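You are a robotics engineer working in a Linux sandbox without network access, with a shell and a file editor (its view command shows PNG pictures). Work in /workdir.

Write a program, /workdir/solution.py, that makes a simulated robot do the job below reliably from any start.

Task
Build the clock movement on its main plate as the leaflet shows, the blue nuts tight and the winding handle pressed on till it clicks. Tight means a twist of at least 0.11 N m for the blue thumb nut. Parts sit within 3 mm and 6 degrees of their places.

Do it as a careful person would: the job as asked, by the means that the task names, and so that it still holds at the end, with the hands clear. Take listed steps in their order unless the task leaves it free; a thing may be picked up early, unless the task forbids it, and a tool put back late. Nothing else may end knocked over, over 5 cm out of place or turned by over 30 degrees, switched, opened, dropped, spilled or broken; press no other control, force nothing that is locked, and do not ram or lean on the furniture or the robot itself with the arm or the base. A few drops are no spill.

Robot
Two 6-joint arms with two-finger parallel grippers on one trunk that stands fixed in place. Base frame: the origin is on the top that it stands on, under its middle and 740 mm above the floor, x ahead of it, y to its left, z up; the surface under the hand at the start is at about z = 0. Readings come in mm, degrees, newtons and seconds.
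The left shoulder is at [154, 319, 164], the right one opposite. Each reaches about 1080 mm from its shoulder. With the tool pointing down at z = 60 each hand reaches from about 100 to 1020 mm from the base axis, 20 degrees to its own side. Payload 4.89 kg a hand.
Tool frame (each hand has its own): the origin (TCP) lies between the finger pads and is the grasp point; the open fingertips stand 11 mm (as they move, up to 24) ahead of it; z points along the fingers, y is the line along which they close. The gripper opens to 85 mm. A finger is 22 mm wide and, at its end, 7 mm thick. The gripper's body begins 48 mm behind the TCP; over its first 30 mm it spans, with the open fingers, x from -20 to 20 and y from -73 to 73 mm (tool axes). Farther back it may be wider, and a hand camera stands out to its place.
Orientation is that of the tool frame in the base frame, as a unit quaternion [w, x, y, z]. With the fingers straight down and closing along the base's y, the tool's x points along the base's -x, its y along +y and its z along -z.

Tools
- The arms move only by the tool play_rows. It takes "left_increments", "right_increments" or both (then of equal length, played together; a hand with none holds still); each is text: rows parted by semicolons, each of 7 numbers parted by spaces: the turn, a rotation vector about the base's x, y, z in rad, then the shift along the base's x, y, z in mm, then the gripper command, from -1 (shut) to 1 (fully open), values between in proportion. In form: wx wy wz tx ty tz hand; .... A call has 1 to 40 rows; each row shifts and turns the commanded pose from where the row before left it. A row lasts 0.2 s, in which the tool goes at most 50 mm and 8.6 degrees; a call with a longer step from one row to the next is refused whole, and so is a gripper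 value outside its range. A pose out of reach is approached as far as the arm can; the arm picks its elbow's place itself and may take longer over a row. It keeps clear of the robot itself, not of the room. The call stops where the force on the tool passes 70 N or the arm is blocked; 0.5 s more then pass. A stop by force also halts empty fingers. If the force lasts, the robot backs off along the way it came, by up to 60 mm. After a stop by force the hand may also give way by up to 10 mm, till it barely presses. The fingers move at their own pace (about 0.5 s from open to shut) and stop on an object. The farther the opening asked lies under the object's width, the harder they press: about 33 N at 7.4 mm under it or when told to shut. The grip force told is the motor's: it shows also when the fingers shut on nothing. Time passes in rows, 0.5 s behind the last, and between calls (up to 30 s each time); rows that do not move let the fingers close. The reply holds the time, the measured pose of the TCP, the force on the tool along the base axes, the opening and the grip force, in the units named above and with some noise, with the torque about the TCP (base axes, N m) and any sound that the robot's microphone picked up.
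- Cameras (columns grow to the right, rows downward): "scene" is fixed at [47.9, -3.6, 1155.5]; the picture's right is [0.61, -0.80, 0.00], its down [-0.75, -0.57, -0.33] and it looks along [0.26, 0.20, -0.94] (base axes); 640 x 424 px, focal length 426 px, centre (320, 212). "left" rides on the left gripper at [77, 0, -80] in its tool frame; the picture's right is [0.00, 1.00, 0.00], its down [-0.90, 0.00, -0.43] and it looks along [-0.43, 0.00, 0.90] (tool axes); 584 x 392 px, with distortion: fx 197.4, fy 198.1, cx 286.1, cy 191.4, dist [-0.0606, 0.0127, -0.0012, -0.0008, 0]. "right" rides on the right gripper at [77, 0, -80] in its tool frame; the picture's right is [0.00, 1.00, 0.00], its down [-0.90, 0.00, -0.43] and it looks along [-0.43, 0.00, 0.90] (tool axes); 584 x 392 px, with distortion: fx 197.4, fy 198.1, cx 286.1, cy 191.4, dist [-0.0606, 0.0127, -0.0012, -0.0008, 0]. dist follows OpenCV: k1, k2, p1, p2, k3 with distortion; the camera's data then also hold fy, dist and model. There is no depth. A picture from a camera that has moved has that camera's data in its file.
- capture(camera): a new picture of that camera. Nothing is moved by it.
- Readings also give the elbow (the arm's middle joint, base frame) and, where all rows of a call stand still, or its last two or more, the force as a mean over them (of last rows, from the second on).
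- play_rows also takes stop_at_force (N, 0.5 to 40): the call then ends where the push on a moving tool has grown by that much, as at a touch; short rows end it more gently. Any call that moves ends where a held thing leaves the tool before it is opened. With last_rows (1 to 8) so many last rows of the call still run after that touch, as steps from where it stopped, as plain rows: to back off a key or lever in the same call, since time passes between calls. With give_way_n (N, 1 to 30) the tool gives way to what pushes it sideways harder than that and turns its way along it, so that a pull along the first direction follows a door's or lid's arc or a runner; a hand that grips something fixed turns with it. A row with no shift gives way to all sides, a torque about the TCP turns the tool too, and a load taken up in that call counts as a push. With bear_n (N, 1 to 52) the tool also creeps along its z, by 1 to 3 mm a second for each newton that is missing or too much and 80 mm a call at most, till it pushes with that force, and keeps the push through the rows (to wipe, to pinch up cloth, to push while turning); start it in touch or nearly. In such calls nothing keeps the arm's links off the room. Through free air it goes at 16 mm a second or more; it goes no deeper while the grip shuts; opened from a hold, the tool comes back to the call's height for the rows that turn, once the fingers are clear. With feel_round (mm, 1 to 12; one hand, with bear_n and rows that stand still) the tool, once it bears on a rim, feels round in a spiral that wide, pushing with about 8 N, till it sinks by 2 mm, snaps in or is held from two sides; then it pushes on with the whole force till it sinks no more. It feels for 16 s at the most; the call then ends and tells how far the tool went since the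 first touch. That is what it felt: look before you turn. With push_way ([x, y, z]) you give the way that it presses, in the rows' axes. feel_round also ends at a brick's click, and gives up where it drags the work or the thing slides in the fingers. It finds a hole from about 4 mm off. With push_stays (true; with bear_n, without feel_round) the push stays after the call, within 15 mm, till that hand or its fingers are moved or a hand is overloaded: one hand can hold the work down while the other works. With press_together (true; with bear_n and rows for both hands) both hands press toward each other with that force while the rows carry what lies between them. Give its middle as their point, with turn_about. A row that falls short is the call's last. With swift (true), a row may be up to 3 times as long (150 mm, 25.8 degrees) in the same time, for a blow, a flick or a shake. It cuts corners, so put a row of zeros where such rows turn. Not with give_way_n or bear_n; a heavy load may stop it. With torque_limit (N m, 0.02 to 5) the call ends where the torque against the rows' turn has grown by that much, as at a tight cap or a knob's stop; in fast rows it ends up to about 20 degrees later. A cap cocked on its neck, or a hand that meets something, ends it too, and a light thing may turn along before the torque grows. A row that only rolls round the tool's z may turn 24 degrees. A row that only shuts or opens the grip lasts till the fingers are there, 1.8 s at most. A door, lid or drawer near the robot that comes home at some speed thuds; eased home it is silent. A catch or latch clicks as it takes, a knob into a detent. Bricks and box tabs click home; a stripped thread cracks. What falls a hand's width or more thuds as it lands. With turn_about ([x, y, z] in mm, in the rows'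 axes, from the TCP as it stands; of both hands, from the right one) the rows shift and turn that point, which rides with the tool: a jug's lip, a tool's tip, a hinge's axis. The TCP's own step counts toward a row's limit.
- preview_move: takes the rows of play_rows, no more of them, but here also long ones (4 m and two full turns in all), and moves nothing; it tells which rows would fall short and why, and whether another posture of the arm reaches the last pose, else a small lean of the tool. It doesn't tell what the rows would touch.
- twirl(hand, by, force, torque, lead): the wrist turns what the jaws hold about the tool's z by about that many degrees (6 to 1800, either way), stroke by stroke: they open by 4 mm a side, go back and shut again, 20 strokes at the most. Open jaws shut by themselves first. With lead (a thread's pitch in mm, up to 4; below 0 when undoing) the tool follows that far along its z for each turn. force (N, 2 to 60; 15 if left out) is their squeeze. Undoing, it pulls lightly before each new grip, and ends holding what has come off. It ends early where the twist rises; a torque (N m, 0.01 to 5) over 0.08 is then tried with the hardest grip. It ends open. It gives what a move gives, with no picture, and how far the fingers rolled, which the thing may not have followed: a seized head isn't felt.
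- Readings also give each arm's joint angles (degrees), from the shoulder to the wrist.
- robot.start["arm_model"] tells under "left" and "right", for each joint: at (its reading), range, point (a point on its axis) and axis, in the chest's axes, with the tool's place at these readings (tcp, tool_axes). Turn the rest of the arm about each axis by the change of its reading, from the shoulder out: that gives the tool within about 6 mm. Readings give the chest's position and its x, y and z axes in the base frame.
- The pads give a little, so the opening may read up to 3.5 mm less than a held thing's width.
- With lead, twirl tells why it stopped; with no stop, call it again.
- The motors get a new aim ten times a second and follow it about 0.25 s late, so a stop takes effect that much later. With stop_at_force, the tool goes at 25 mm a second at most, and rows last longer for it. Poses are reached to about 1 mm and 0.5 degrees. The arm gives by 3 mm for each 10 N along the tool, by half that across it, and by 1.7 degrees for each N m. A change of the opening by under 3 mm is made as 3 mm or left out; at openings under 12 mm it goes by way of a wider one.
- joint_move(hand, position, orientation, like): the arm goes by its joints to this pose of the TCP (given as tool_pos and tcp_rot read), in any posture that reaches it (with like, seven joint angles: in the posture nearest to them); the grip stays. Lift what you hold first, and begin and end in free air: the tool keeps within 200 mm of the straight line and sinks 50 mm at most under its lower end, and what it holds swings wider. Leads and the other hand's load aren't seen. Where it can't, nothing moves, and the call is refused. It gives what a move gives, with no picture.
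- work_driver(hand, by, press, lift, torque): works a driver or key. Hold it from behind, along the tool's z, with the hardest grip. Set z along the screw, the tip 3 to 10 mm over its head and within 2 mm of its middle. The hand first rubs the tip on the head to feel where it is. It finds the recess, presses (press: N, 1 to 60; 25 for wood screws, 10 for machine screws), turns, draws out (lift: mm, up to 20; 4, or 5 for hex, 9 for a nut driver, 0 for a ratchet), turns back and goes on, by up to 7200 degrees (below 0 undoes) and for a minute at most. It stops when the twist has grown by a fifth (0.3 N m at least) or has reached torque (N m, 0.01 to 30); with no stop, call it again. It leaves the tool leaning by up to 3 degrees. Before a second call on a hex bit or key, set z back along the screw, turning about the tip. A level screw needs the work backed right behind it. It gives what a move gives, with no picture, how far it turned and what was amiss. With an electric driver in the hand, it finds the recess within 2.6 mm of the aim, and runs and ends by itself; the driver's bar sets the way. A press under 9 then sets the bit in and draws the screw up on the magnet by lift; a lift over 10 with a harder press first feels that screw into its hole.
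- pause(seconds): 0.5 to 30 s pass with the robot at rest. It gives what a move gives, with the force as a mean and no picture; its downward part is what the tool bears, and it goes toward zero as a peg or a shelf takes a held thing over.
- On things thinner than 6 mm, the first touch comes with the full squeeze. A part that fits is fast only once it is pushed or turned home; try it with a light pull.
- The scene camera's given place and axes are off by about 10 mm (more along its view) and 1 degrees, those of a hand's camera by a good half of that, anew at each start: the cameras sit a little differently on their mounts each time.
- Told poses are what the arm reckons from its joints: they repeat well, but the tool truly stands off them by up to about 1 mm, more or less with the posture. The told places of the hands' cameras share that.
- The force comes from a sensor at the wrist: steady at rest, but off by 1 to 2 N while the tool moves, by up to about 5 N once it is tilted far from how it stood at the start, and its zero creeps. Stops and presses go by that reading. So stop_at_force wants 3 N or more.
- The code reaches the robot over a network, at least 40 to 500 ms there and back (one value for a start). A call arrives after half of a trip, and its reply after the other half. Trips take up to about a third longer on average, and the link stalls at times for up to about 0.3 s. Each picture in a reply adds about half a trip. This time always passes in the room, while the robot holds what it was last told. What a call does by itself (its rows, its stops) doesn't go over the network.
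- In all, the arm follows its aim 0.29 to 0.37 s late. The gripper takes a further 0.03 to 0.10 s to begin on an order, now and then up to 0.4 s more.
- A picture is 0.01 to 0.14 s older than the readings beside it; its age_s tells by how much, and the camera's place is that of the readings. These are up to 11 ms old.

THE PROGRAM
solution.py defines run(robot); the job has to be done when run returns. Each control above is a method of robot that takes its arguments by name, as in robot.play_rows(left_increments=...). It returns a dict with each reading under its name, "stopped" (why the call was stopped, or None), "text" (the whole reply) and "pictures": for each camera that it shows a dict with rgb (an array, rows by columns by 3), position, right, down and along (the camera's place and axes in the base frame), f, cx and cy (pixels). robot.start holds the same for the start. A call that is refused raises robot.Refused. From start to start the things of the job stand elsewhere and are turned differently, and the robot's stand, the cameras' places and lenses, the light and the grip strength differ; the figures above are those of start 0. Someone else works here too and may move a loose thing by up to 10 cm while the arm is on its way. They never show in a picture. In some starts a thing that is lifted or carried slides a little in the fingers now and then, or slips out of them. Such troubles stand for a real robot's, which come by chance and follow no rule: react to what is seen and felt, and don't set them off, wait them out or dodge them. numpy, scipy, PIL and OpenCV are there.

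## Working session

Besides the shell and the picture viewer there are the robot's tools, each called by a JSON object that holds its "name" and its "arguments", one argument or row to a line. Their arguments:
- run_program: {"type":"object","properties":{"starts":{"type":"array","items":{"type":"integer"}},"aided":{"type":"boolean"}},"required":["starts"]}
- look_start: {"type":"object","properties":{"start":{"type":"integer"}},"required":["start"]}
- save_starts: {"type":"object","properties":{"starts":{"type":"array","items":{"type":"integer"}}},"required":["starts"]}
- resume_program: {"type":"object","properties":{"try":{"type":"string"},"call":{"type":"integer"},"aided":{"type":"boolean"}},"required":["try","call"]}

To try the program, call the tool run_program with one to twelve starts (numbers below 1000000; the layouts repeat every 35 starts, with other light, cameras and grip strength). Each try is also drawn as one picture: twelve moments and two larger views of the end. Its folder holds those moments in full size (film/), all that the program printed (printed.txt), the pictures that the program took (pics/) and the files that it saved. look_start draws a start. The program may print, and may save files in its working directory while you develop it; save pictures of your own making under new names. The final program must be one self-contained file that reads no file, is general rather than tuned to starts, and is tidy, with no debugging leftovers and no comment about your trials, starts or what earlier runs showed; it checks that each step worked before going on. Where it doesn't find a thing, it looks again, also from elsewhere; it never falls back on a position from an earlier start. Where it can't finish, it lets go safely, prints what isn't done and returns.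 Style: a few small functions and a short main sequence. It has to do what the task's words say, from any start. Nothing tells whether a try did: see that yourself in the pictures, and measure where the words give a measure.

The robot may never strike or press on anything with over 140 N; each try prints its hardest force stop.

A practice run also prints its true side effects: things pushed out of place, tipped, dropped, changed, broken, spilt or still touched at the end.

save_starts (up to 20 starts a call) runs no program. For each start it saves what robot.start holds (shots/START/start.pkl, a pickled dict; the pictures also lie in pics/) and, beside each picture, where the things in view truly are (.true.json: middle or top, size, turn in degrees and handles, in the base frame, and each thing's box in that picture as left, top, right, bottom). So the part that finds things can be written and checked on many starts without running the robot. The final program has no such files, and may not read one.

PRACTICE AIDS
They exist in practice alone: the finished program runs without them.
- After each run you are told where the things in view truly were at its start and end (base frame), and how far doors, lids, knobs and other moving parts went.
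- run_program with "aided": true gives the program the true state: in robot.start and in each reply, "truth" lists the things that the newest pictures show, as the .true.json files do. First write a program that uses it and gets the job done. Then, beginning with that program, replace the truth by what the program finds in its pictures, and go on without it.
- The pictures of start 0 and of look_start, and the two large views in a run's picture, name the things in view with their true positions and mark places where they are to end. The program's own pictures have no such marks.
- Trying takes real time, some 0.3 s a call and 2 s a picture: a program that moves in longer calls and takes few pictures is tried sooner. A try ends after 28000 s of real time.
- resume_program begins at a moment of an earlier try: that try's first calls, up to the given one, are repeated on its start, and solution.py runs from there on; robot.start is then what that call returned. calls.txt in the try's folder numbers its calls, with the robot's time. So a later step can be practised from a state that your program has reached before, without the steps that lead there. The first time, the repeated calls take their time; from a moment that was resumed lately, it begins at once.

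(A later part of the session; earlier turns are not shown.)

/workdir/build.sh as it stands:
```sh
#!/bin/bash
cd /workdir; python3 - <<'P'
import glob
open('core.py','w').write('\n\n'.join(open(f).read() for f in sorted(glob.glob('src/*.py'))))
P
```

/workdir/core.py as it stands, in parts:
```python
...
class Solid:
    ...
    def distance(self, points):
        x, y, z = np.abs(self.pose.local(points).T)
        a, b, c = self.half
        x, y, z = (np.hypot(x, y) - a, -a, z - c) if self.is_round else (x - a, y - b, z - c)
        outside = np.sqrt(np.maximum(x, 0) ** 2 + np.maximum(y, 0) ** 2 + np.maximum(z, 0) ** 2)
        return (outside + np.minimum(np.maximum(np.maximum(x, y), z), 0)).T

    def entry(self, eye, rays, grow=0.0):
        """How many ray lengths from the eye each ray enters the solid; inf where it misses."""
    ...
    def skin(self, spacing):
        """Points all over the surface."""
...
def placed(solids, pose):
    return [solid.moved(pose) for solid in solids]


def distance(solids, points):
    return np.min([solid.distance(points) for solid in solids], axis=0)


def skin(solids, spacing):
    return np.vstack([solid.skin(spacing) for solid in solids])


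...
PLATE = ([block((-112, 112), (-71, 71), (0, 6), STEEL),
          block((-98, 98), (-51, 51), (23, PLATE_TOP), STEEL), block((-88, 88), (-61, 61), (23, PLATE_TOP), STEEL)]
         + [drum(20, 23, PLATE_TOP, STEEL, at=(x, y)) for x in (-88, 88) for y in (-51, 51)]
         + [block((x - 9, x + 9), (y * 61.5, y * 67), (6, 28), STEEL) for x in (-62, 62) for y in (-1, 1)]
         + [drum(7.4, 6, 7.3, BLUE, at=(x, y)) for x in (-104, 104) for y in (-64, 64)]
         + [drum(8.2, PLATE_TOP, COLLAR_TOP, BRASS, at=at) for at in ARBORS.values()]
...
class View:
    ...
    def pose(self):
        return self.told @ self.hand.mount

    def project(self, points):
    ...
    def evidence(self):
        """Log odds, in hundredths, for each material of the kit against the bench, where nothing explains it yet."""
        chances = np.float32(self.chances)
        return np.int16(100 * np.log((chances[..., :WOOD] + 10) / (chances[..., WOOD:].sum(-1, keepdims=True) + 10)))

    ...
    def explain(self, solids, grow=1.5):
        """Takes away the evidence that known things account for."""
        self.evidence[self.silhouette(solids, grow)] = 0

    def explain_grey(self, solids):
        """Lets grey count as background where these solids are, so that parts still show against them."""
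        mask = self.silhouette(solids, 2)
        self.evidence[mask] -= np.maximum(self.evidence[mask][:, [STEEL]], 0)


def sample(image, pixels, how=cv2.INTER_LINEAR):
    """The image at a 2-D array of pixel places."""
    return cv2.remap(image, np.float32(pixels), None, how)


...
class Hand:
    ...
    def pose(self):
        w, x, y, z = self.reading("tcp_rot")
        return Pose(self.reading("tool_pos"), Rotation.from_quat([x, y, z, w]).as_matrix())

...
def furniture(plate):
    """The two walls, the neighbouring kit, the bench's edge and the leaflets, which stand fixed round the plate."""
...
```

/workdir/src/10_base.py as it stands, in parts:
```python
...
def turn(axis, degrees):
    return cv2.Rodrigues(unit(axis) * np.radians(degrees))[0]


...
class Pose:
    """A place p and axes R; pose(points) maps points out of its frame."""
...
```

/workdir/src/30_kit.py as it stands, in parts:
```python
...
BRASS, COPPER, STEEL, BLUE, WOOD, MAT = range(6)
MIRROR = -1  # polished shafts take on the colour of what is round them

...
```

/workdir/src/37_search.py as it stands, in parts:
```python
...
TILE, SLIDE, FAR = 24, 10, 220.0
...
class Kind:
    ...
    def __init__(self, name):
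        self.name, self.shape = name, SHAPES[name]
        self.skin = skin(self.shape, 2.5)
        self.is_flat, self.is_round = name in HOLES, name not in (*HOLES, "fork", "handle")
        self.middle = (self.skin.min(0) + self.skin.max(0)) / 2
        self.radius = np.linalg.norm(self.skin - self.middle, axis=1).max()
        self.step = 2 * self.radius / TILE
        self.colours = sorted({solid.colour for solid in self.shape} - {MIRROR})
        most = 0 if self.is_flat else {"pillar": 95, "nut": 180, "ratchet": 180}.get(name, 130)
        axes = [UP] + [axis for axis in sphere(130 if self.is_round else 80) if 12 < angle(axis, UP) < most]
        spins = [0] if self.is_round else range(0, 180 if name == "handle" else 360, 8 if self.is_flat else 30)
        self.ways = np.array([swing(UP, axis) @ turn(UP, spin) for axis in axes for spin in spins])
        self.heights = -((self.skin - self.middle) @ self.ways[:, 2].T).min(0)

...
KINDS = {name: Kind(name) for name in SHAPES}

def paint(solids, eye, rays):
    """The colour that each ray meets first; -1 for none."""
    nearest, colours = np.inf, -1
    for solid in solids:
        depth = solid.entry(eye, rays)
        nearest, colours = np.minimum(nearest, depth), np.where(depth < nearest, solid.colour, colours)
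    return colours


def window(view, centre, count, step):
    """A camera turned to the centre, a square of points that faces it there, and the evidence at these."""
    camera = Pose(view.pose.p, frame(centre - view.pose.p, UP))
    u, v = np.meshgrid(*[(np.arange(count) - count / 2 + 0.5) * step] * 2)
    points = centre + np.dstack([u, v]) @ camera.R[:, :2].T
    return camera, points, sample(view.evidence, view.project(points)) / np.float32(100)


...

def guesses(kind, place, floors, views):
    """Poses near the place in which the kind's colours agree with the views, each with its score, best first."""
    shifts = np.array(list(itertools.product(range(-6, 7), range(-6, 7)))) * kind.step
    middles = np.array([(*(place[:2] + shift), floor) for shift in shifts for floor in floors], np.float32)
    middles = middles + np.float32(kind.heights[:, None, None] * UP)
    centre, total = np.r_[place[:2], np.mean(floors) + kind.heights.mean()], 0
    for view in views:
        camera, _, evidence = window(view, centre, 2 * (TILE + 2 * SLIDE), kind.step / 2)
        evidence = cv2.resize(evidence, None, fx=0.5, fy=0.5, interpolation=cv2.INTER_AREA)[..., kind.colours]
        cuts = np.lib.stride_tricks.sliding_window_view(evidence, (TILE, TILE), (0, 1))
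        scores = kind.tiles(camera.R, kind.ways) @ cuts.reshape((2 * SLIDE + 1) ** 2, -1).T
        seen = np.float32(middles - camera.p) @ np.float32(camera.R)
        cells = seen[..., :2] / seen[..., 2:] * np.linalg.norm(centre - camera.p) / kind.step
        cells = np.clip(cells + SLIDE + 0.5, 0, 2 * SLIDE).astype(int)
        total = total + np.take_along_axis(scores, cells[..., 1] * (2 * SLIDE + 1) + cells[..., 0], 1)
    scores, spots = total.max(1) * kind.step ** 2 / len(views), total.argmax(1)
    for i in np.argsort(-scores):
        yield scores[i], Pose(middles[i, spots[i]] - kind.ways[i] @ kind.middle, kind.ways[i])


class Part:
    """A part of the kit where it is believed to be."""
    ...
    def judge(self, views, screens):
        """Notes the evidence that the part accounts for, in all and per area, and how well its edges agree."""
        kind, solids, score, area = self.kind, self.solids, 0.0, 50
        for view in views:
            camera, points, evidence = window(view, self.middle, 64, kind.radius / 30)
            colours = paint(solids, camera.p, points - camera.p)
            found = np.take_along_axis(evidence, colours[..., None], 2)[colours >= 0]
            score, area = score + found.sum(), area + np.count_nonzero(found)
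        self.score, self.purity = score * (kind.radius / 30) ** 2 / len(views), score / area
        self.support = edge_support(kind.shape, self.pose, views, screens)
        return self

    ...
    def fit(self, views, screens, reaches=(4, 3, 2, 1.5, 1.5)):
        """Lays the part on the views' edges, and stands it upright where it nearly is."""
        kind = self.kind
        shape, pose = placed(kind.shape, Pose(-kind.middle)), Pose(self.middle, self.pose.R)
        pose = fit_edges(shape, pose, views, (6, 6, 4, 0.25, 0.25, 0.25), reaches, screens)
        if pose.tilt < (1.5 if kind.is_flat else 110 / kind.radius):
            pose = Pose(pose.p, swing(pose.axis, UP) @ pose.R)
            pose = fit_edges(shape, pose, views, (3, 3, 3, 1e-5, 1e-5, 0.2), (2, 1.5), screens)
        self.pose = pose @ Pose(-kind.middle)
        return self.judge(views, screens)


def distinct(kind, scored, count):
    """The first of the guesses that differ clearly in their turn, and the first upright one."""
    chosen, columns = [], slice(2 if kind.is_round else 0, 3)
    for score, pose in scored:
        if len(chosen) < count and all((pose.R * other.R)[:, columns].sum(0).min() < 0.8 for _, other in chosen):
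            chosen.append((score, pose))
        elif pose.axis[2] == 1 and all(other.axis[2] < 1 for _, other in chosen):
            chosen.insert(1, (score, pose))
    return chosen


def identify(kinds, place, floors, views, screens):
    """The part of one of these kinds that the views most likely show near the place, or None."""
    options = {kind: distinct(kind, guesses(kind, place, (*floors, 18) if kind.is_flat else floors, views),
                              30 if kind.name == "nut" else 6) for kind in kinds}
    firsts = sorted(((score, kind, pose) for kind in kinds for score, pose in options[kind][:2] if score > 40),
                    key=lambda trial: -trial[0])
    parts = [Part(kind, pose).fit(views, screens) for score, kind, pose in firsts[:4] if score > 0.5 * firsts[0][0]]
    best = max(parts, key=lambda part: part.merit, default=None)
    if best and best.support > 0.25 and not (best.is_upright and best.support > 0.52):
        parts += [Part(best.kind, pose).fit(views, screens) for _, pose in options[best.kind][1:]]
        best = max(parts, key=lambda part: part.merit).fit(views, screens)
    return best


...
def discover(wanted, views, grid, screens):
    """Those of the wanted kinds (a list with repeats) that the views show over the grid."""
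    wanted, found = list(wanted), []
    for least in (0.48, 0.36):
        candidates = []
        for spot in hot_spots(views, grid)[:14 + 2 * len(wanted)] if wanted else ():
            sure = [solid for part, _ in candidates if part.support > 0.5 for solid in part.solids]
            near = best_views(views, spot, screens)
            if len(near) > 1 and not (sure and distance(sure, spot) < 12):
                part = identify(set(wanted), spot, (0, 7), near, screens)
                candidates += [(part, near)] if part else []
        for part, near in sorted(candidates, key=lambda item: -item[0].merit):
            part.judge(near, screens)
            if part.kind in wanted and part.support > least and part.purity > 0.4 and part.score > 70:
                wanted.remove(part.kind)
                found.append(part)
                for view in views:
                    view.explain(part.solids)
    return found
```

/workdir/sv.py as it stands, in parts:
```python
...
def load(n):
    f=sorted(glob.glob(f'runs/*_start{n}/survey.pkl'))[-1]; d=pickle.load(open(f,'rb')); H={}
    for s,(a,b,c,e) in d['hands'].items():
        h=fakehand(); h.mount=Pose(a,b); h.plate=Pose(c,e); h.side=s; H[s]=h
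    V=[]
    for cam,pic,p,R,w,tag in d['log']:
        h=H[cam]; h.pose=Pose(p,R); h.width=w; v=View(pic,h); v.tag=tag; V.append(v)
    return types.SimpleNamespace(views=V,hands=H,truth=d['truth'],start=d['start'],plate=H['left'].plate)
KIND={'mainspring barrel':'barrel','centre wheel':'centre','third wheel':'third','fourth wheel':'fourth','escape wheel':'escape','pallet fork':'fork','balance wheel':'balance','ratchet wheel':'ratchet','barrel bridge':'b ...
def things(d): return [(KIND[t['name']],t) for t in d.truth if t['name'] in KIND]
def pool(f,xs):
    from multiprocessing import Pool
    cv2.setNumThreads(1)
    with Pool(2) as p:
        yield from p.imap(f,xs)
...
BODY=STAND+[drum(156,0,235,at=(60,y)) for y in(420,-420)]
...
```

View /workdir/v/leaflet.png

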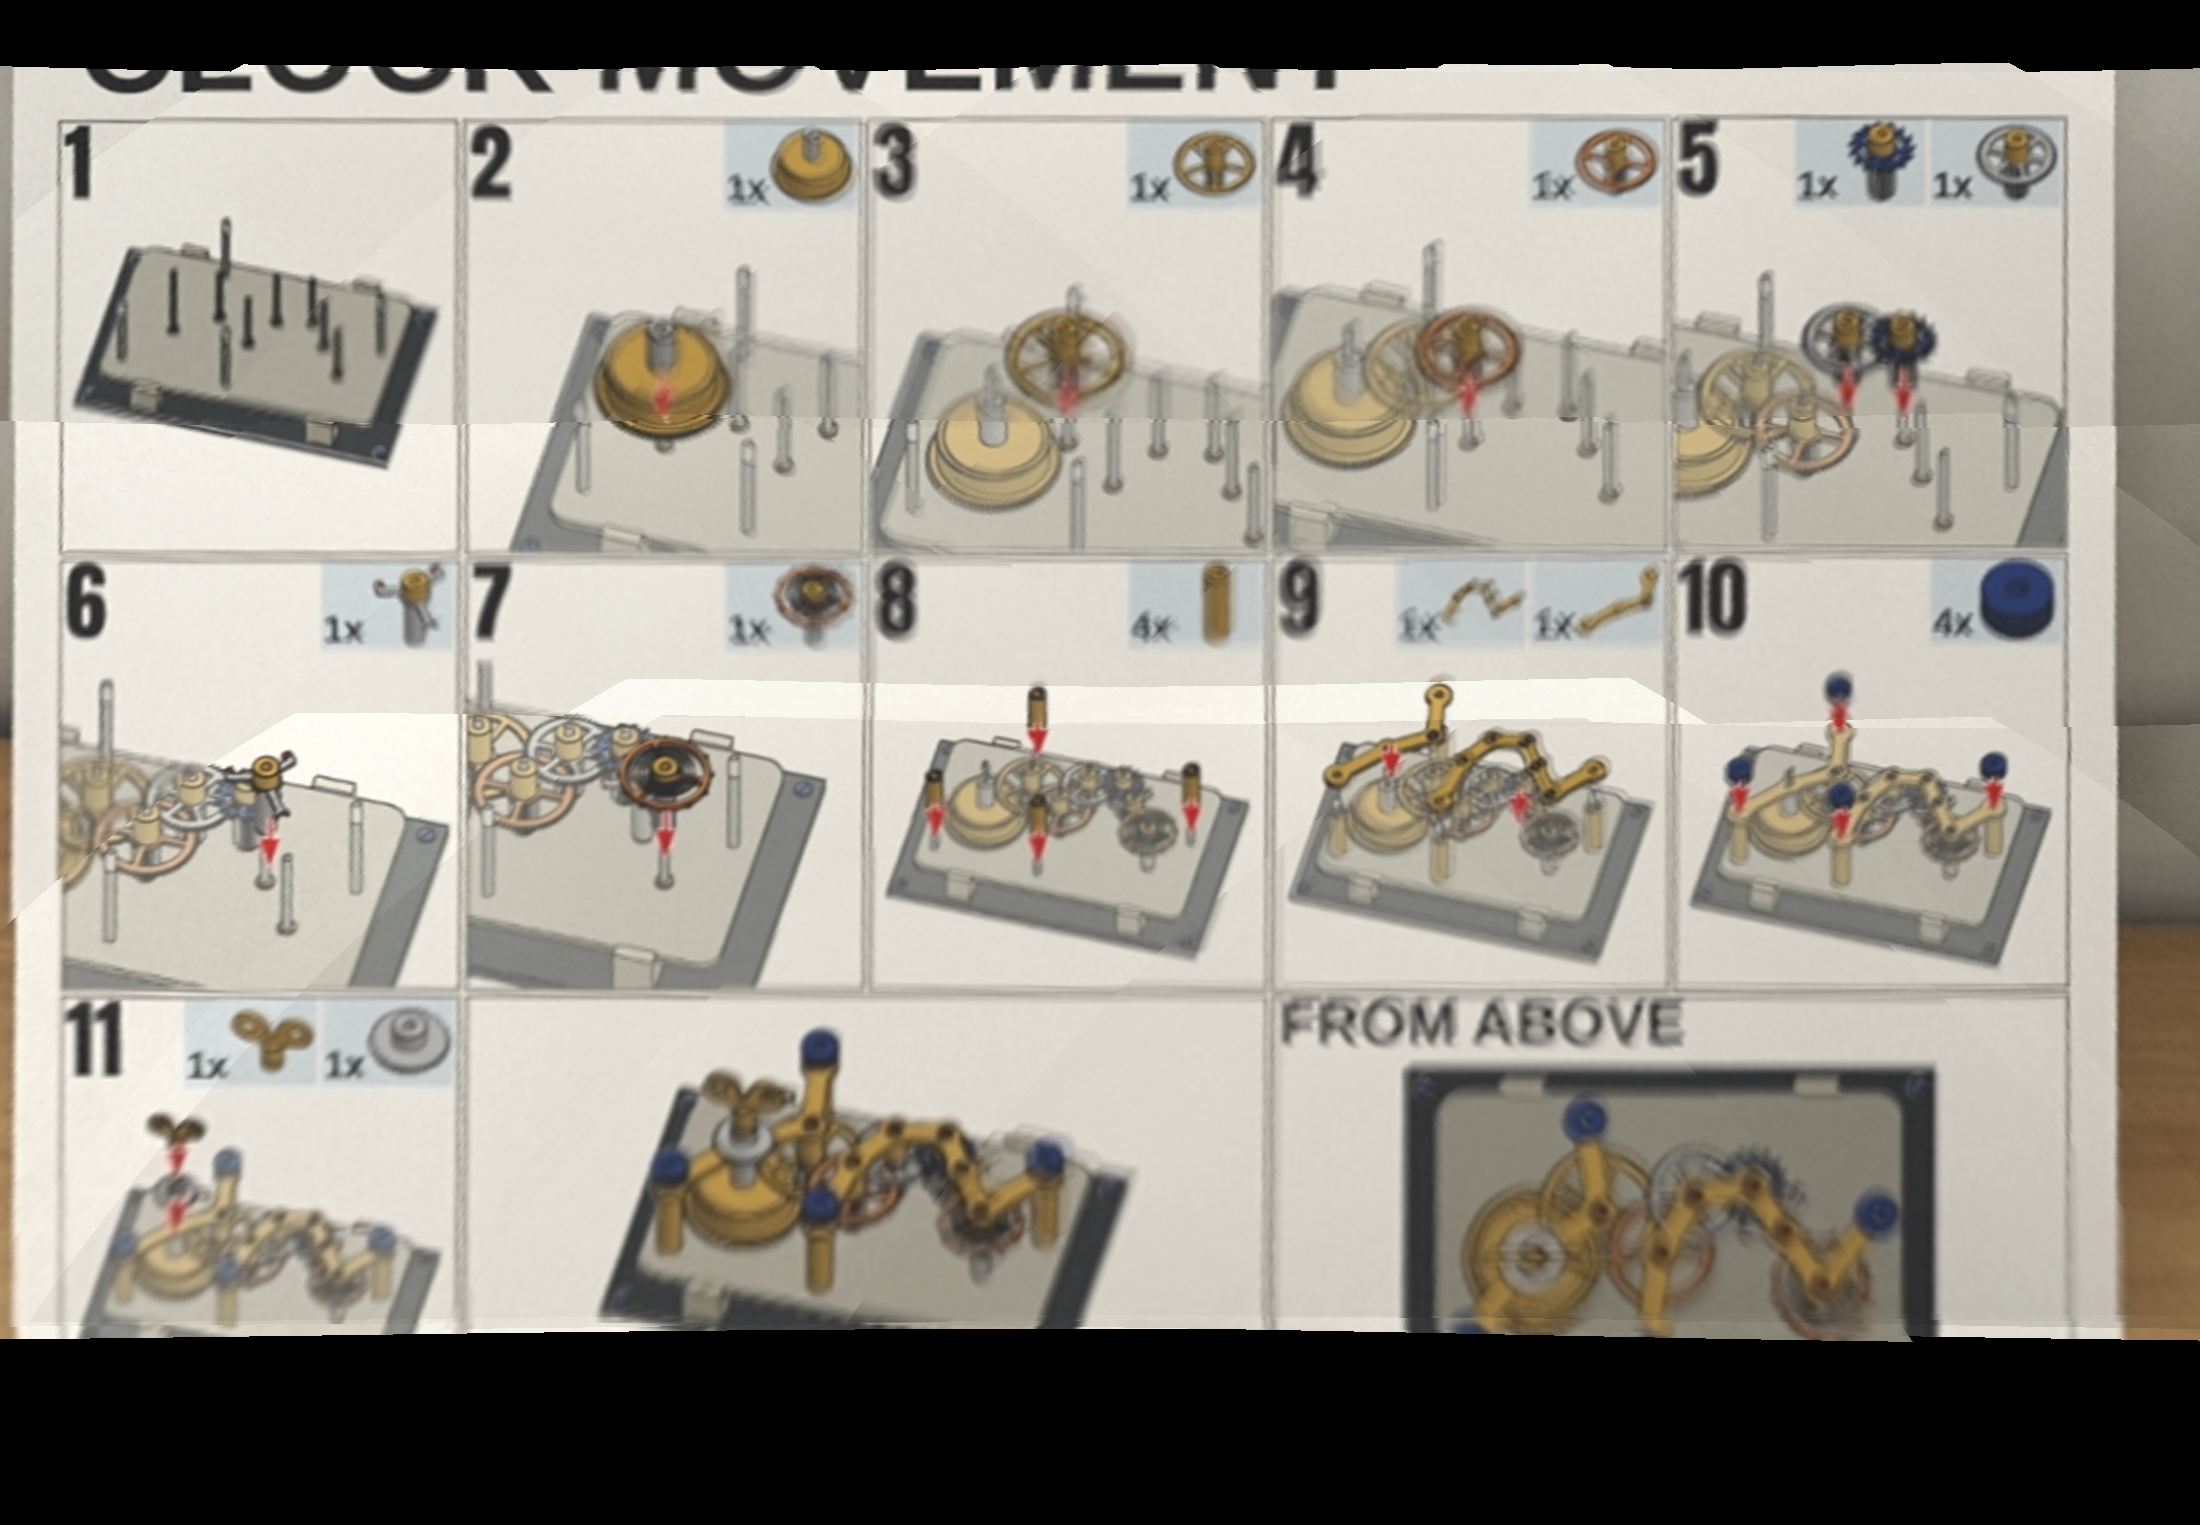

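View /workdir/start0/pics/000_scene.png

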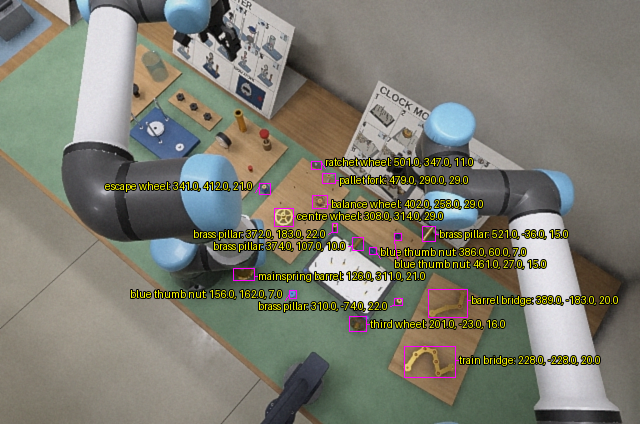

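```bash
cd /workdir && export OMP_NUM_THREADS=1 OPENBLAS_NUM_THREADS=1 && ./build.sh && cat dv.py dbg.py && time python3 det.py $(seq 18 34)
```

```text
"""offline helpers"""
import json,glob,pickle,types,os
from core import *
from mont import mont
np.set_printoptions(precision=2,suppress=True,linewidth=160)
def fakehand(x=None):
    h=types.SimpleNamespace(mount=Pose(),pose=None,width=85.)
    if x is not None: h.mount=Pose(x[3:6],Rotation.from_rotvec(x[:3]).as_matrix())
    return h
def pngview(f,hand,width=85.):
    c=json.load(open(f[:-4]+'.json'));c['rgb']=cv2.imread(f)[:,:,::-1]
    A=np.array([c['right'],c['down'],c['along']]).T;N=np.array([[0,1,0],[-.9026,0,-.4305],[-.4305,0,.9026]]).T
    R=A@N.T;hand.pose=Pose(c['position']-R@[77,0,-79.5],R);hand.width=width
    v=View(c,hand);v.name=os.path.basename(f)[:3];return v
def overlay(v,solids,centre=None,r=40,sc=4,spacing=1.5,screens=(),raw=False):
    im=v.rgb[:,:,::-1];o=np.zeros(2,int)
    if centre is not None:
        o=np.round(v.project(centre)).astype(int)-r
        im=cv2.getRectSubPix(np.ascontiguousarray(im),(2*r+1,2*r+1),tuple(map(float,o+r)))
    im=cv2.resize(im,None,fx=sc,fy=sc,interpolation=cv2.INTER_CUBIC)
    if not raw and len(solids):
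        p,px,n=visible_edges(v,solids,screens,spacing)
        for q in (px-o+.5)*sc-.5: cv2.circle(im,tuple(np.round(q*16).astype(int)),10,(255,0,255),-1,cv2.LINE_AA,4)
    return im
def dimfit(make,par,groups,reaches=(3,2,2,1.5,1.5,1.5),spacing=2,mount=None,sig=None,quiet=False):
    """groups: list of [pose, views, slack6]; fits named dims (and poses, and mount of hand)"""
    names=list(par);x=np.array([par[n] for n in names],float);x0=x.copy();n=len(x);G=len(groups)
    for reach in reaches:
        base=make(dict(zip(names,x)));pert=[make(dict(zip(names,x+.05*e))) for e in np.eye(n)]
        A=[];B=[];W=[]
        for gi,(pose,views,sl) in enumerate(groups):
            sol=placed(base,pose)
            for v in views:
                pts,px,nr=visible_edges(v,sol,(),spacing)
                if not len(pts): continue
                rows,off,w=edge_equations(v,sol,pose.p,reach,(),spacing)
                allp=[s.outline(v.pose.p,spacing)[0] for s in sol];own=np.concatenate([np.full(len(a),i) for i,a in enumerate(allp)]);allp=np.vstack(allp)
                from scipy.spatial import cKDTree
                own=own[cKDTree(allp).query(pts)[1]]
                J=np.zeros((len(pts),n+6*G+6));J[:,n+6*gi:n+6*gi+6]=rows
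                if mount is not None:
                    J[:,-6:]=-np.c_[rows[:,:3]@v.told.R,(rows[:,3:]+np.cross(pose.p-v.pose.p,rows[:,:3]))@v.told.R]
                for i,s in enumerate(sol):
                    m=own==i
                    if not m.any(): continue
                    loc=s.pose.local(pts[m]);inner=s.is_round&(np.hypot(loc[:,0],loc[:,1])<s.half[0]-.01)
                    for k in range(n):
                        t=pert[k][i];b=base[i]
                        if np.array_equal(t.half,b.half) and np.array_equal(t.pose.p,b.pose.p) and t.bore==b.bore and np.array_equal(t.pose.R,b.pose.R): continue
                        l=loc*t.half/b.half
                        if s.bore: l[inner,:2]=loc[inner,:2]*t.bore/b.bore
                        J[m,k]=(((pose@t.pose)(l)-pts[m])*rows[m,:3]).sum(1)/.05
                A.append(J);B.append(off);W.append(w)
        slack=np.r_[[(sig or {}).get(k,2.) for k in names],np.concatenate([g[2] for g in groups]),[5,5,5,.02,.02,.02]]
        st=robust_step(np.vstack(A),np.concatenate(B),np.concatenate(W),reach,slack,np.r_[x-x0,np.zeros(6*G+6)])
        x+=st[:n]
        for gi,g in enumerate(groups): g[0]=g[0].nudged(st[n+6*gi:n+6*gi+6])
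        if mount is not None: mount.mount=mount.mount.nudged(st[-6:])
    out={k:round(float(v),2) for k,v in zip(names,x)}
    if not quiet: print(out,[(g[0].p,round(g[0].tilt,1)) for g in groups])
    return out
from det import *
ims=[]
for a in sys.argv[1:]:
    n,x,y,*k=a.split(','); d=load(int(n)); V,scr=prep(d); c=np.array([float(x),float(y),18])
    gx,gy=np.meshgrid(np.arange(-420,360,3),np.arange(-305,252,3)); grid=d.plate(np.dstack([gx,gy,0*gx])); grid[...,2]=0
    S=hot_spots(V,grid); near=[(i,s) for i,s in enumerate(S) if np.linalg.norm(s[:2]-c[:2])<28]
    print(a,len(S),[(i,s.round().tolist()) for i,s in near])
    if near: c=near[0][1]
    W=best_views(V,c,scr); p=identify([KINDS[q] for q in k] or list(KINDS.values()),c,(0,7),W,scr) if W else None
    if p: print('   ',p.kind.name,p.middle.round(),'t%d s%d p%.2f e%.2f'%(p.pose.tilt,p.score,p.purity,p.support))
    for v in (W+[None]*6)[:6]:
        if v is None: ims+=[np.zeros((122,122,3))]*2; continue
        r=int(36*197/v.pose.local(c)[2]); im=overlay(v,p.solids if p else [],c,r,3,2.5); e=v.rgb; v.rgb=evim(v)[:,:,::-1]; im2=overlay(v,[],c,r,2); v.rgb=e
        ims+=[cv2.resize(im,(170,170),interpolation=cv2.INTER_AREA),cv2.resize(im2,(170,170))[::2,::2]]
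rows=[np.hstack([np.hstack([cv2.resize(np.uint8(ims[i+j]),(170,170)),cv2.copyMakeBorder(cv2.resize(np.uint8(ims[i+j+1]),(85,85)),0,85,0,0,0)]) for j in range(0,12,2)]) for i in range(0,len(ims),12)]
cv2.imwrite('v/m.png',np.vstack(rows))
18 37s minsu 0.49 minp 0.6 MISS {'pillar': 1} BAD ['pillar@255,174 e97.4 t0/0 su0.76'] X ['handle t98 0.49', 'nut t17 0.68']
19 42s minsu 0.52 minp 0.5 MISS {'pillar': 1} BAD ['pillar@309,-68 e37.8 t0/0 su0.64'] X ['handle t84 0.61']
20 25s minsu 0.49 minp 0.5 MISS {} BAD ['nut@466,-47 e2.5 t0/0 su0.66'] X ['handle t98 0.55']
21 34s minsu 0.38 minp 0.6 MISS {'fourth': 1} BAD ['balance@209,33 e1.2 t72/66 su0.38'] X ['handle t102 0.49']
22 36s minsu 0.41 minp 0.4 MISS {} BAD ['third@244,143 e2.7 t59/67 su0.41'] X ['handle t101 0.56']
23 31s minsu 0.52 minp 0.8 MISS {'handle': 1} BAD [] X []
24 26s minsu 0.52 minp 0.9 MISS {} BAD [] X ['handle t112 0.53']
25 47s minsu 0.42 minp 0.5 MISS {} BAD ['fork@398,14 e3.1 t10/0 su0.42'] X []
26 38s minsu 0.45 minp 0.6 MISS {} BAD ['ratchet@450,301 e2.6 t26/27 su0.56', 'nut@496,28 e2.5 t0/0 su0.64'] X ['handle t99 0.45']
27 37s minsu 0.46 minp 0.8 MISS {} BAD [] X ['handle t80 0.55']
28 42s minsu 0.45 minp 1.0 MISS {} BAD ['centre@215,60 e2.6 t63/58 su0.45'] X ['handle t100 0.61']
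29 32s minsu 0.51 minp 0.8 MISS {'fork': 1} BAD [] X ['handle t100 0.53']
30 29s minsu 0.49 minp 1.0 MISS {} BAD [] X ['handle t100 0.49']
31 36s minsu 0.46 minp 0.6 MISS {'pillar': 1} BAD ['pillar@373,121 e103.2 t0/0 su0.58'] X ['handle t80 0.48']
32 35s minsu 0.49 minp 0.7 MISS {} BAD [] X ['handle t102 0.55']
33 39s minsu 0.46 minp 0.6 MISS {} BAD [] X ['handle t119 0.47']
34 25s minsu 0.51 minp 0.6 MISS {'third': 1} BAD [] X ['handle t94 0.54', 'nut t89 0.53']
real	5m4.292s
user	9m30.511s
sys	0m6.152s
```

```bash
cd /workdir && export OMP_NUM_THREADS=1 OPENBLAS_NUM_THREADS=1 && python3 - <<'P'
from sv import *
for n,k in ((21,'fourth'),(29,'fork'),(34,'third'),(23,'handle')):
    d=load(n); print(n,[(np.round(t['centre']).tolist(),t['tilt']) for kk,t in things(d) if kk==k])
P
python3 dbg.py 18,255,174 19,309,-68 31,373,121 10,320,174 10,389,150 13,398,14
```

```text
21 [([484.0, 320.0, 14.0], 64)]
29 [([246.0, 107.0, 12.0], 63)]
34 [([284.0, 93.0, 21.0], 0)]
23 []
18,255,174 60 [(26, [256.0, 175.0, 38.0])]
19,309,-68 58 [(16, [309.0, -68.0, 38.0])]
    pillar [309. -68.  30.] t0 s207 p0.56 e0.53
31,373,121 53 [(19, [374.0, 120.0, 16.0]), (39, [353.0, 117.0, 6.0])]
    pillar [372. 121.  20.] t0 s87 p0.21 e0.60
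10,320,174 64 [(28, [321.0, 175.0, 38.0]), (38, [336.0, 178.0, 6.0])]
    pillar [321. 173.  27.] t0 s107 p0.29 e0.64
10,389,150 64 [(39, [390.0, 151.0, 6.0])]
    pillar [404. 152.  12.] t93 s527 p1.11 e0.33
13,398,14 69 [(32, [404.0, 15.0, 16.0])]
    ratchet [398.  11.  12.] t112 s206 p0.64 e0.32
```

View /workdir/v/m.png

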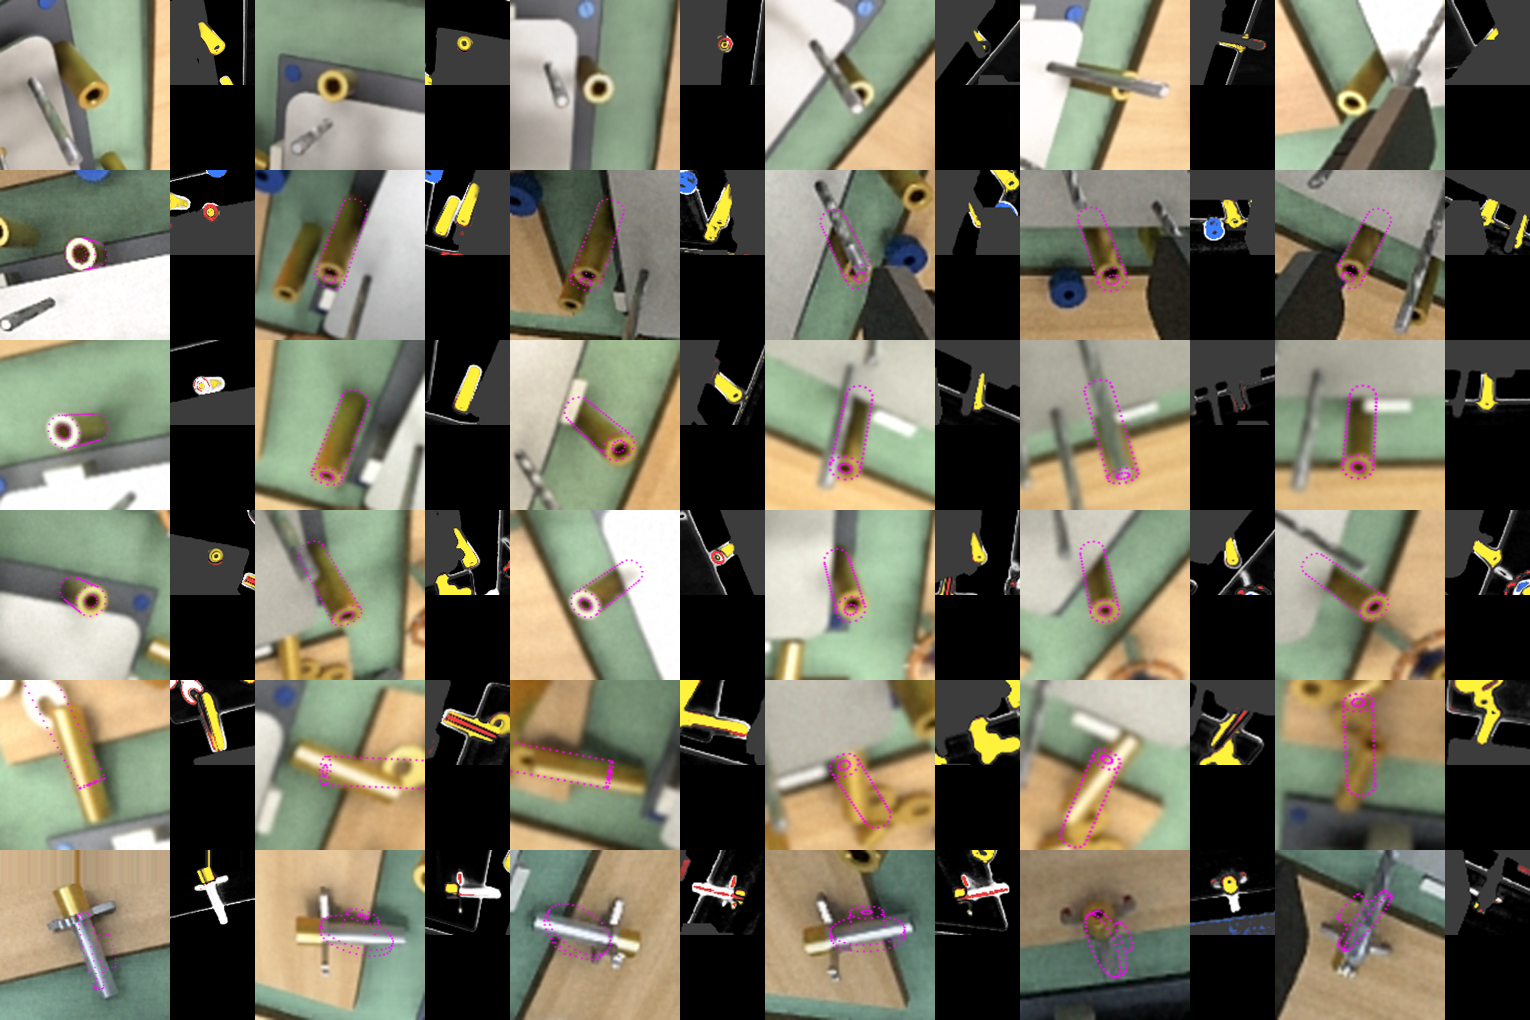

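```bash
cd /workdir
python3 - <<'P'
import re
s=open('src/37_search.py').read()
s=s.replace("self.colours = sorted({solid.colour for solid in self.shape} - {MIRROR})","self.colours = sorted({solid.colour for solid in self.shape})")
s=s.replace('''    """The colour that each ray meets first; -1 for none."""
    nearest, colours = np.inf, -1''','''    """The colour that each ray meets first."""
    nearest, colours = np.inf, NOTHING''')
s=s.replace('''def window(view, centre, count, step):''','''def window(view, centre, count, step, screens):''')
s=s.replace('''    return camera, points, sample(view.evidence, view.project(points)) / np.float32(100)
''','''    evidence = sample(view.evidence, view.project(points)) / np.float32(100)
    for solid in screens:
        if solid.distance(centre) < 80:
            hidden = solid.entry(camera.p, points - camera.p) < 1
            evidence[hidden] = np.maximum(evidence[hidden], 0)
    return camera, points, np.dstack([evidence, 0.8 * np.maximum(evidence[..., STEEL], 0)])
''')
s=s.replace("def guesses(kind, place, floors, views):","def guesses(kind, place, floors, views, screens):")
s=s.replace("window(view, centre, 2 * (TILE + 2 * SLIDE), kind.step / 2)","window(view, centre, 2 * (TILE + 2 * SLIDE), kind.step / 2, screens)")
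s=s.replace("window(view, self.middle, 64, kind.radius / 30)","window(view, self.middle, 64, kind.radius / 30, screens)")
s=s.replace("[colours >= 0]","[colours != NOTHING]")
s=s.replace("if kind.is_flat else floors, views),","if kind.is_flat else floors, views, screens),")
open('src/37_search.py','w').write(s)
s=open('src/30_kit.py').read()
s=s.replace("MIRROR = -1  # polished shafts take on the colour of what is round them","MIRROR, NOTHING = -1, -2  # polished shafts look like steel, or like what is round them")
open('src/30_kit.py','w').write(s)
P
./build.sh; export OMP_NUM_THREADS=1 OPENBLAS_NUM_THREADS=1; python3 dbg.py 18,255,174 21,484,320 29,246,107 34,284,93 4,203,-245 5,175,-116 13,398,14
```

```text
18,255,174 60 [(26, [256.0, 175.0, 38.0])]
    barrel bridge [242. 144.   3.] t12 s429 p0.64 e0.38
21,484,320 58 [(5, [481.0, 318.0, 16.0])]
    fourth [482. 318.  13.] t70 s687 p1.30 e0.42
29,246,107 68 [(7, [241.0, 108.0, 16.0])]
    fork [239. 105.  12.] t73 s645 p1.44 e0.41
34,284,93 54 [(23, [283.0, 94.0, 27.0]), (37, [301.0, 76.0, 6.0])]
    fork [283.  87.  20.] t5 s189 p0.60 e0.40
4,203,-245 55 [(0, [209.0, -252.0, 6.0])]
    fourth [ 205. -249.   16.] t75 s817 p1.52 e0.32
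5,175,-116 55 [(1, [166.0, -119.0, 27.0]), (29, [190.0, -128.0, 27.0]), (32, [175.0, -98.0, 27.0])]
    centre [ 177. -115.   18.] t50 s1296 p1.78 e0.30
13,398,14 69 [(32, [404.0, 15.0, 16.0])]
    fork [398.  14.  18.] t68 s443 p1.14 e0.53
```

View /workdir/v/m.png

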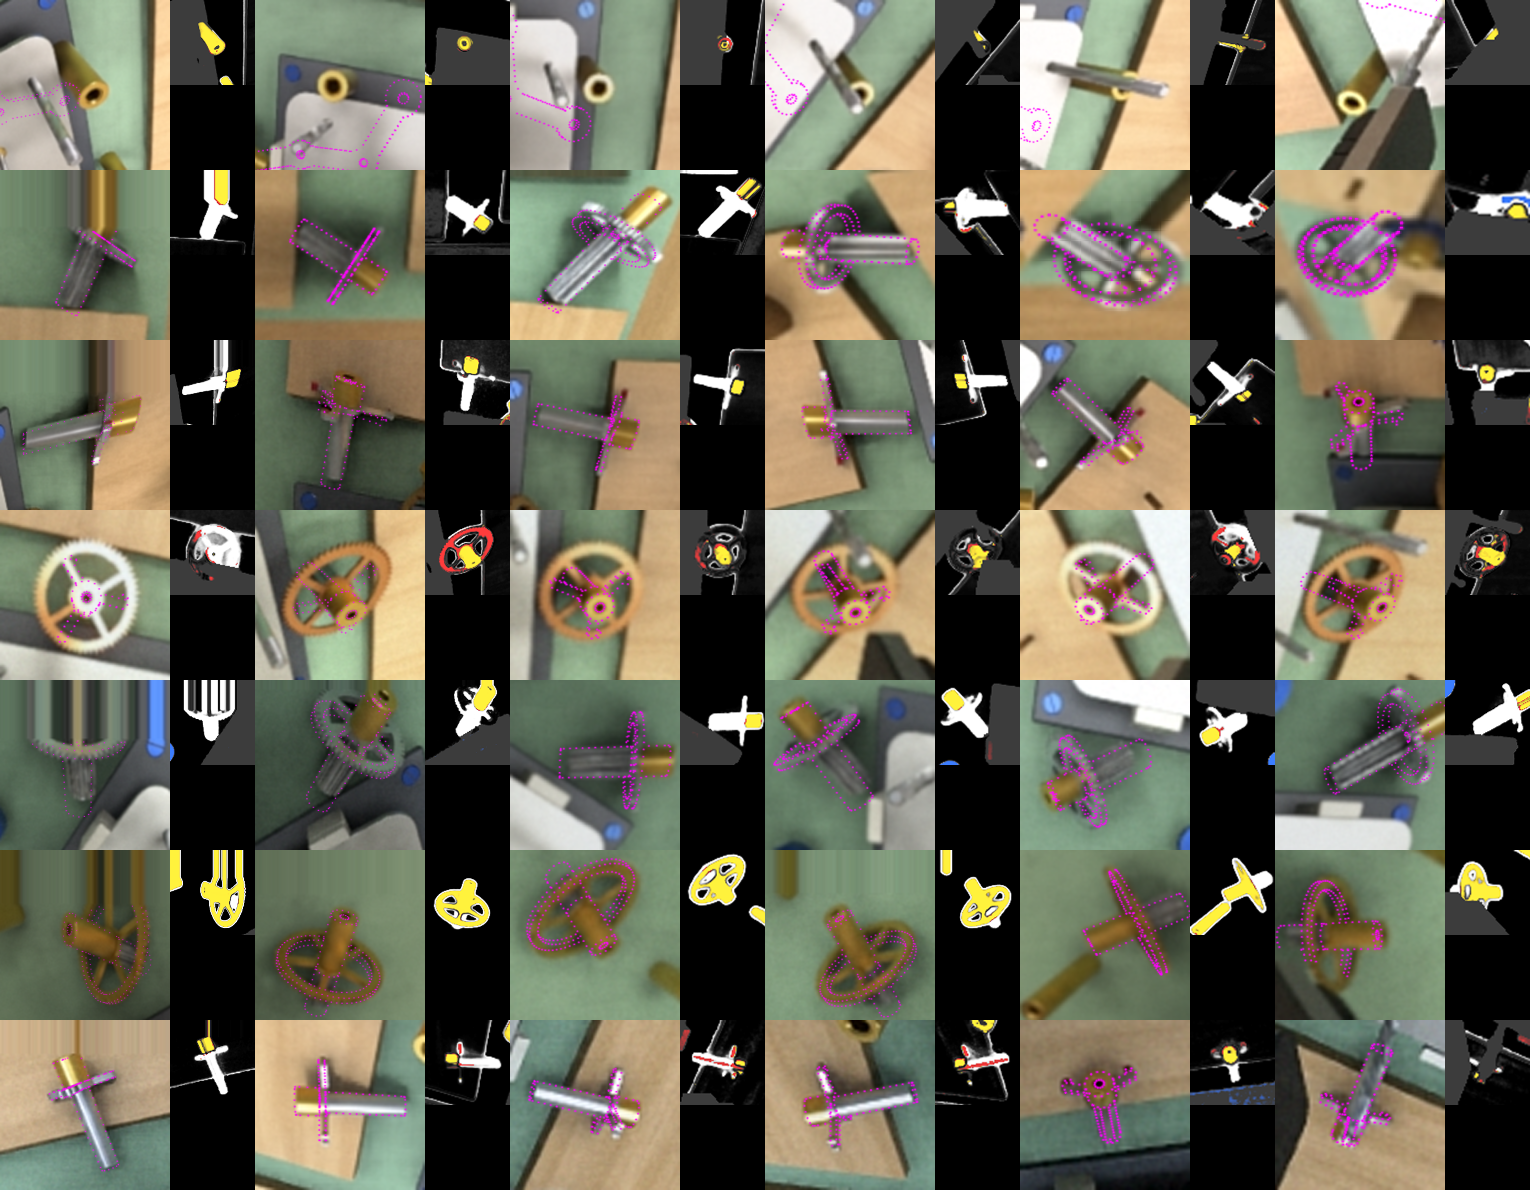

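```bash
cd /workdir && python3 - <<'P'
s=open('src/37_search.py').read()
s=s.replace('''def paint(solids, eye, rays):
    """The colour that each ray meets first."""
    nearest, colours = np.inf, NOTHING
''','''def paint(solids, eye, rays, screens=()):
    """The colour that each ray meets first."""
    nearest, colours = np.min([solid.entry(eye, rays) for solid in screens], axis=0, initial=np.inf), NOTHING
''')
s=s.replace("def window(view, centre, count, step, screens):","def window(view, centre, count, step, screens=()):")
s=s.replace('''        if solid.distance(centre) < 80:
            hidden = solid.entry(camera.p, points - camera.p) < 1
            evidence[hidden] = np.maximum(evidence[hidden], 0)
''','''        hidden = solid.entry(camera.p, points - camera.p) < 1
        evidence[hidden] = np.maximum(evidence[hidden], 0)
''')
s=s.replace("window(view, self.middle, 64, kind.radius / 30, screens)","window(view, self.middle, 64, kind.radius / 30)")
s=s.replace("paint(solids, camera.p, points - camera.p)","paint(solids, camera.p, points - camera.p, screens)")
s=s.replace('''        yield scores[i], Pose(middles[i, spots[i]] - kind.ways[i] @ kind.middle, kind.ways[i])
''','''        pose = Pose(middles[i, spots[i]] - kind.ways[i] @ kind.middle, kind.ways[i])
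        if all(solid.distance(pose(kind.skin[::7])).min() > -4 for solid in screens):
            yield scores[i], pose
''')
s=s.replace('''                part = identify(set(wanted), spot, (0, 7), near, screens)
''','''                part = identify(set(wanted), spot, (0, 7), near, [s for s in screens if s.distance(spot) < 80])
''')
s=s.replace('''        return self.judge(views, screens)


def distinct''','''        return self.judge(views, screens)

    def polished(self, views, screens):
        """The best fit among those that start from small turns of this one."""
        best = self
        for degrees in (12, 6):
            turns = [turn(sign * axis, degrees) for axis in best.pose.R.T[:2 if self.kind.is_round else 3] for sign in (-1, 1)]
            poses = [Pose(best.middle, R @ best.pose.R) @ Pose(-self.kind.middle) for R in turns]
            best = max([best] + [Part(self.kind, pose).fit(views, screens, (6, 4, 3, 2, 1.5, 1.5)) for pose in poses],
                       key=lambda part: part.support)
        return best


def distinct''')
open('src/37_search.py','w').write(s)
P
./build.sh; cat > cl.py <<'P'
"""accuracy of close views"""
from det import *
def one(n):
    d=load(n); P=placed(PLATE,d.plate); Fu=furniture(d.plate); out=[]; res=[]
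    for tag in dict.fromkeys(v.tag for v in d.views if v.tag.startswith('close')):
        V=[v for v in d.views if v.tag==tag]; *nm,x,y=tag.split()[1:]; k=KIND[' '.join(nm)]
        tt=min((t for kk,t in things(d) if kk==k),key=lambda t:np.hypot(t['centre'][0]-int(x),t['centre'][1]-int(y))); c=np.array(tt['centre'])
        for v in V:
            v.explain_grey([s for s in P if s.colour==STEEL]+Fu[-2:]); v.explain([s for s in P if s.colour!=STEEL]+v.own_hand+Fu[:-2]+BODY,2.5)
        scr=[s for s in P[1:3]+BODY if s.distance(c)<80]; t=time.time()
        p=identify([KINDS[k]],c,(0,7),V,scr)
        if p is None: out.append(f'{k}:None'); continue
        q=p.polished(V,scr); f=lambda p:(p.pose.tilt if k!='pillar' else min(p.pose.tilt,180-p.pose.tilt))
        out.append('%s@%s,%s[%d] t%d:%d>%d e%.1f su%.2f>%.2f'%(k[:4],x,y,len(V),tt['tilt'],f(p),f(q),np.linalg.norm(q.middle-c),p.support,q.support))
        res.append((tag,k,q.pose.p,q.pose.R))
    pickle.dump(res,open(f'v/cl{n}.pkl','wb'))
    return f'{n} '+' | '.join(out)
if __name__=='__main__':
    for r in pool(one,[int(a) for a in sys.argv[1:]] or range(35)): print(r,flush=True)
P
export OMP_NUM_THREADS=1 OPENBLAS_NUM_THREADS=1; time python3 cl.py
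```

```text
0 pill@521,-36[3] t66:66>66 e1.1 su0.69>0.70 | pill@374,107[3] t79:77>77 e0.6 su0.79>0.80 | thir@201,-23[3] t55:55>55 e1.0 su0.52>0.52 | ratc@501,347[3] t25:24>24 e0.9 su0.66>0.66
1 pill@322,202[3] t87:87>87 e0.9 su0.79>0.79 | nut@371,126[3] t10:0>0 e1.0 su0.65>0.65
2 barr@411,404[3] t14:3>3 e3.0 su0.50>0.50 | nut@385,186[3] t90:89>89 e1.8 su0.70>0.70
3 cent@198,-8[3] t46:45>45 e0.8 su0.48>0.48
4 hand@386,-421[3] t101:99>99 e0.8 su0.50>0.50 | four@203,-245[3] t64:66>66 e1.7 su0.52>0.52
5 cent@175,-116[3] t46:45>45 e1.4 su0.50>0.50 | pill@518,2[3] t90:89>89 e1.6 su0.67>0.68
6 thir@199,22[3] t55:56>56 e1.0 su0.53>0.53 | pill@465,109[3] t70:69>69 e0.7 su0.72>0.72
7 barr@195,333[3] t10:3>9 e2.0 su0.58>0.66 | ratc@281,408[3] t18:161>161 e9.7 su0.74>0.74 | nut@209,103[3] t90:85>90 e1.9 su0.60>0.64
8 cent@350,99[3] t46:46>45 e0.5 su0.53>0.53 | esca@204,101[3] t75:73>72 e0.9 su0.48>0.49 | nut@503,92[3] t19:18>19 e0.5 su0.79>0.79 | nut@383,-100[3] t90:93>93 e0.6 su0.58>0.58 | hand@387,-33[3] t117:114>114 e0.7 su0.48>0.48
9 bala@335,9[3] t54:53>53 e1.5 su0.54>0.54 | pill@321,161[3] t90:89>89 e2.3 su0.67>0.75 | nut@326,63[3] t90:86>86 e1.8 su0.72>0.72 | pill@327,-42[3] t47:45>45 e0.1 su0.70>0.70
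10 thir@182,397[3] t55:55>55 e2.1 su0.60>0.60 | esca@463,196[3] t59:62>62 e1.6 su0.50>0.50 | pill@389,150[3] t74:74>74 e0.7 su0.70>0.71
11 bala@200,140[3] t67:68>66 e2.2 su0.38>0.56 | pill@298,-69[3] t90:89>89 e1.1 su0.78>0.78
12 thir@309,105[3] t39:39>39 e1.2 su0.54>0.54
13 fork@398,14[3] t69:65>65 e9.2 su0.53>0.53 | pill@348,-170[3] t90:89>89 e0.7 su0.72>0.72 | pill@180,-131[3] t90:89>89 e1.1 su0.70>0.70 | nut@382,-101[3] t59:57>57 e0.9 su0.62>0.62
14 hand@186,68[3] t102:99>99 e1.4 su0.54>0.54
15 pill@254,103[3] t87:87>87 e1.4 su0.74>0.75
16 cent@189,151[3] t38:37>37 e1.9 su0.55>0.55 | pill@144,118[3] t90:89>89 e2.3 su0.76>0.76 | thir@151,-28[3] t54:55>54 e0.4 su0.50>0.50
17 nut@203,80[3] t90:88>88 e1.7 su0.72>0.72 | pill@389,-28[3] t78:77>77 e0.8 su0.78>0.78
18 barr@262,403[3] t15:14>14 e1.3 su0.65>0.65
19 nut@334,-191[3] t90:87>87 e1.1 su0.63>0.63
20 pill@389,72[3] t79:77>77 e0.9 su0.76>0.76 | pill@503,94[3] t90:89>89 e1.7 su0.79>0.79
21 bala@209,33[3] t66:66>64 e0.9 su0.38>0.50 | nut@276,93[3] t90:88>88 e0.5 su0.66>0.66 | four@484,320[3] t64:72>63 e1.9 su0.41>0.49
22 thir@244,143[3] t67:68>68 e1.5 su0.61>0.61
23 cent@272,99[3] t29:28>28 e1.3 su0.61>0.61
24 thir@202,-16[3] t55:55>55 e1.2 su0.52>0.52 | nut@385,-101[3] t37:36>37 e1.5 su0.68>0.68
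25 pill@521,-365[3] t63:63>63 e1.1 su0.77>0.77 | cent@199,-348[3] t45:45>45 e0.9 su0.50>0.50 | bala@273,-194[3] t55:54>54 e1.1 su0.54>0.54 | hand@210,-407[3] t91:89>90 e0.9 su0.50>0.50
26 thir@369,315[3] t55:56>56 e1.1 su0.55>0.55 | ratc@450,301[3] t27:153>153 e7.7 su0.67>0.67
27 pill@359,206[3] t76:75>74 e1.1 su0.78>0.78 | nut@508,-44[3] t27:25>24 e0.9 su0.80>0.80
28 cent@215,60[3] t58:64>57 e0.9 su0.46>0.55
29 barr@188,204[3] t9:0>8 e1.0 su0.50>0.67 | thir@294,84[3] t66:71>67 e1.3 su0.49>0.56 | fork@246,107[3] t63:77>62 e7.8 su0.43>0.51
30 pill@339,143[3] t78:77>77 e2.1 su0.77>0.77 | nut@226,-53[3] t90:92>92 e1.4 su0.61>0.62
31 barr@502,371[3] t16:4>16 e1.0 su0.46>0.65
32 nut@382,82[3] t90:86>85 e0.8 su0.68>0.68 | nut@378,19[3] t90:89>89 e0.3 su0.64>0.64 | pill@191,-96[3] t90:89>89 e1.2 su0.73>0.73
33 pill@387,-74[3] t75:74>73 e0.8 su0.74>0.74 | pill@377,-96[3] t48:47>47 e1.5 su0.72>0.73
34 
real	0m42.888s
user	1m19.660s
sys	0m0.949s
```

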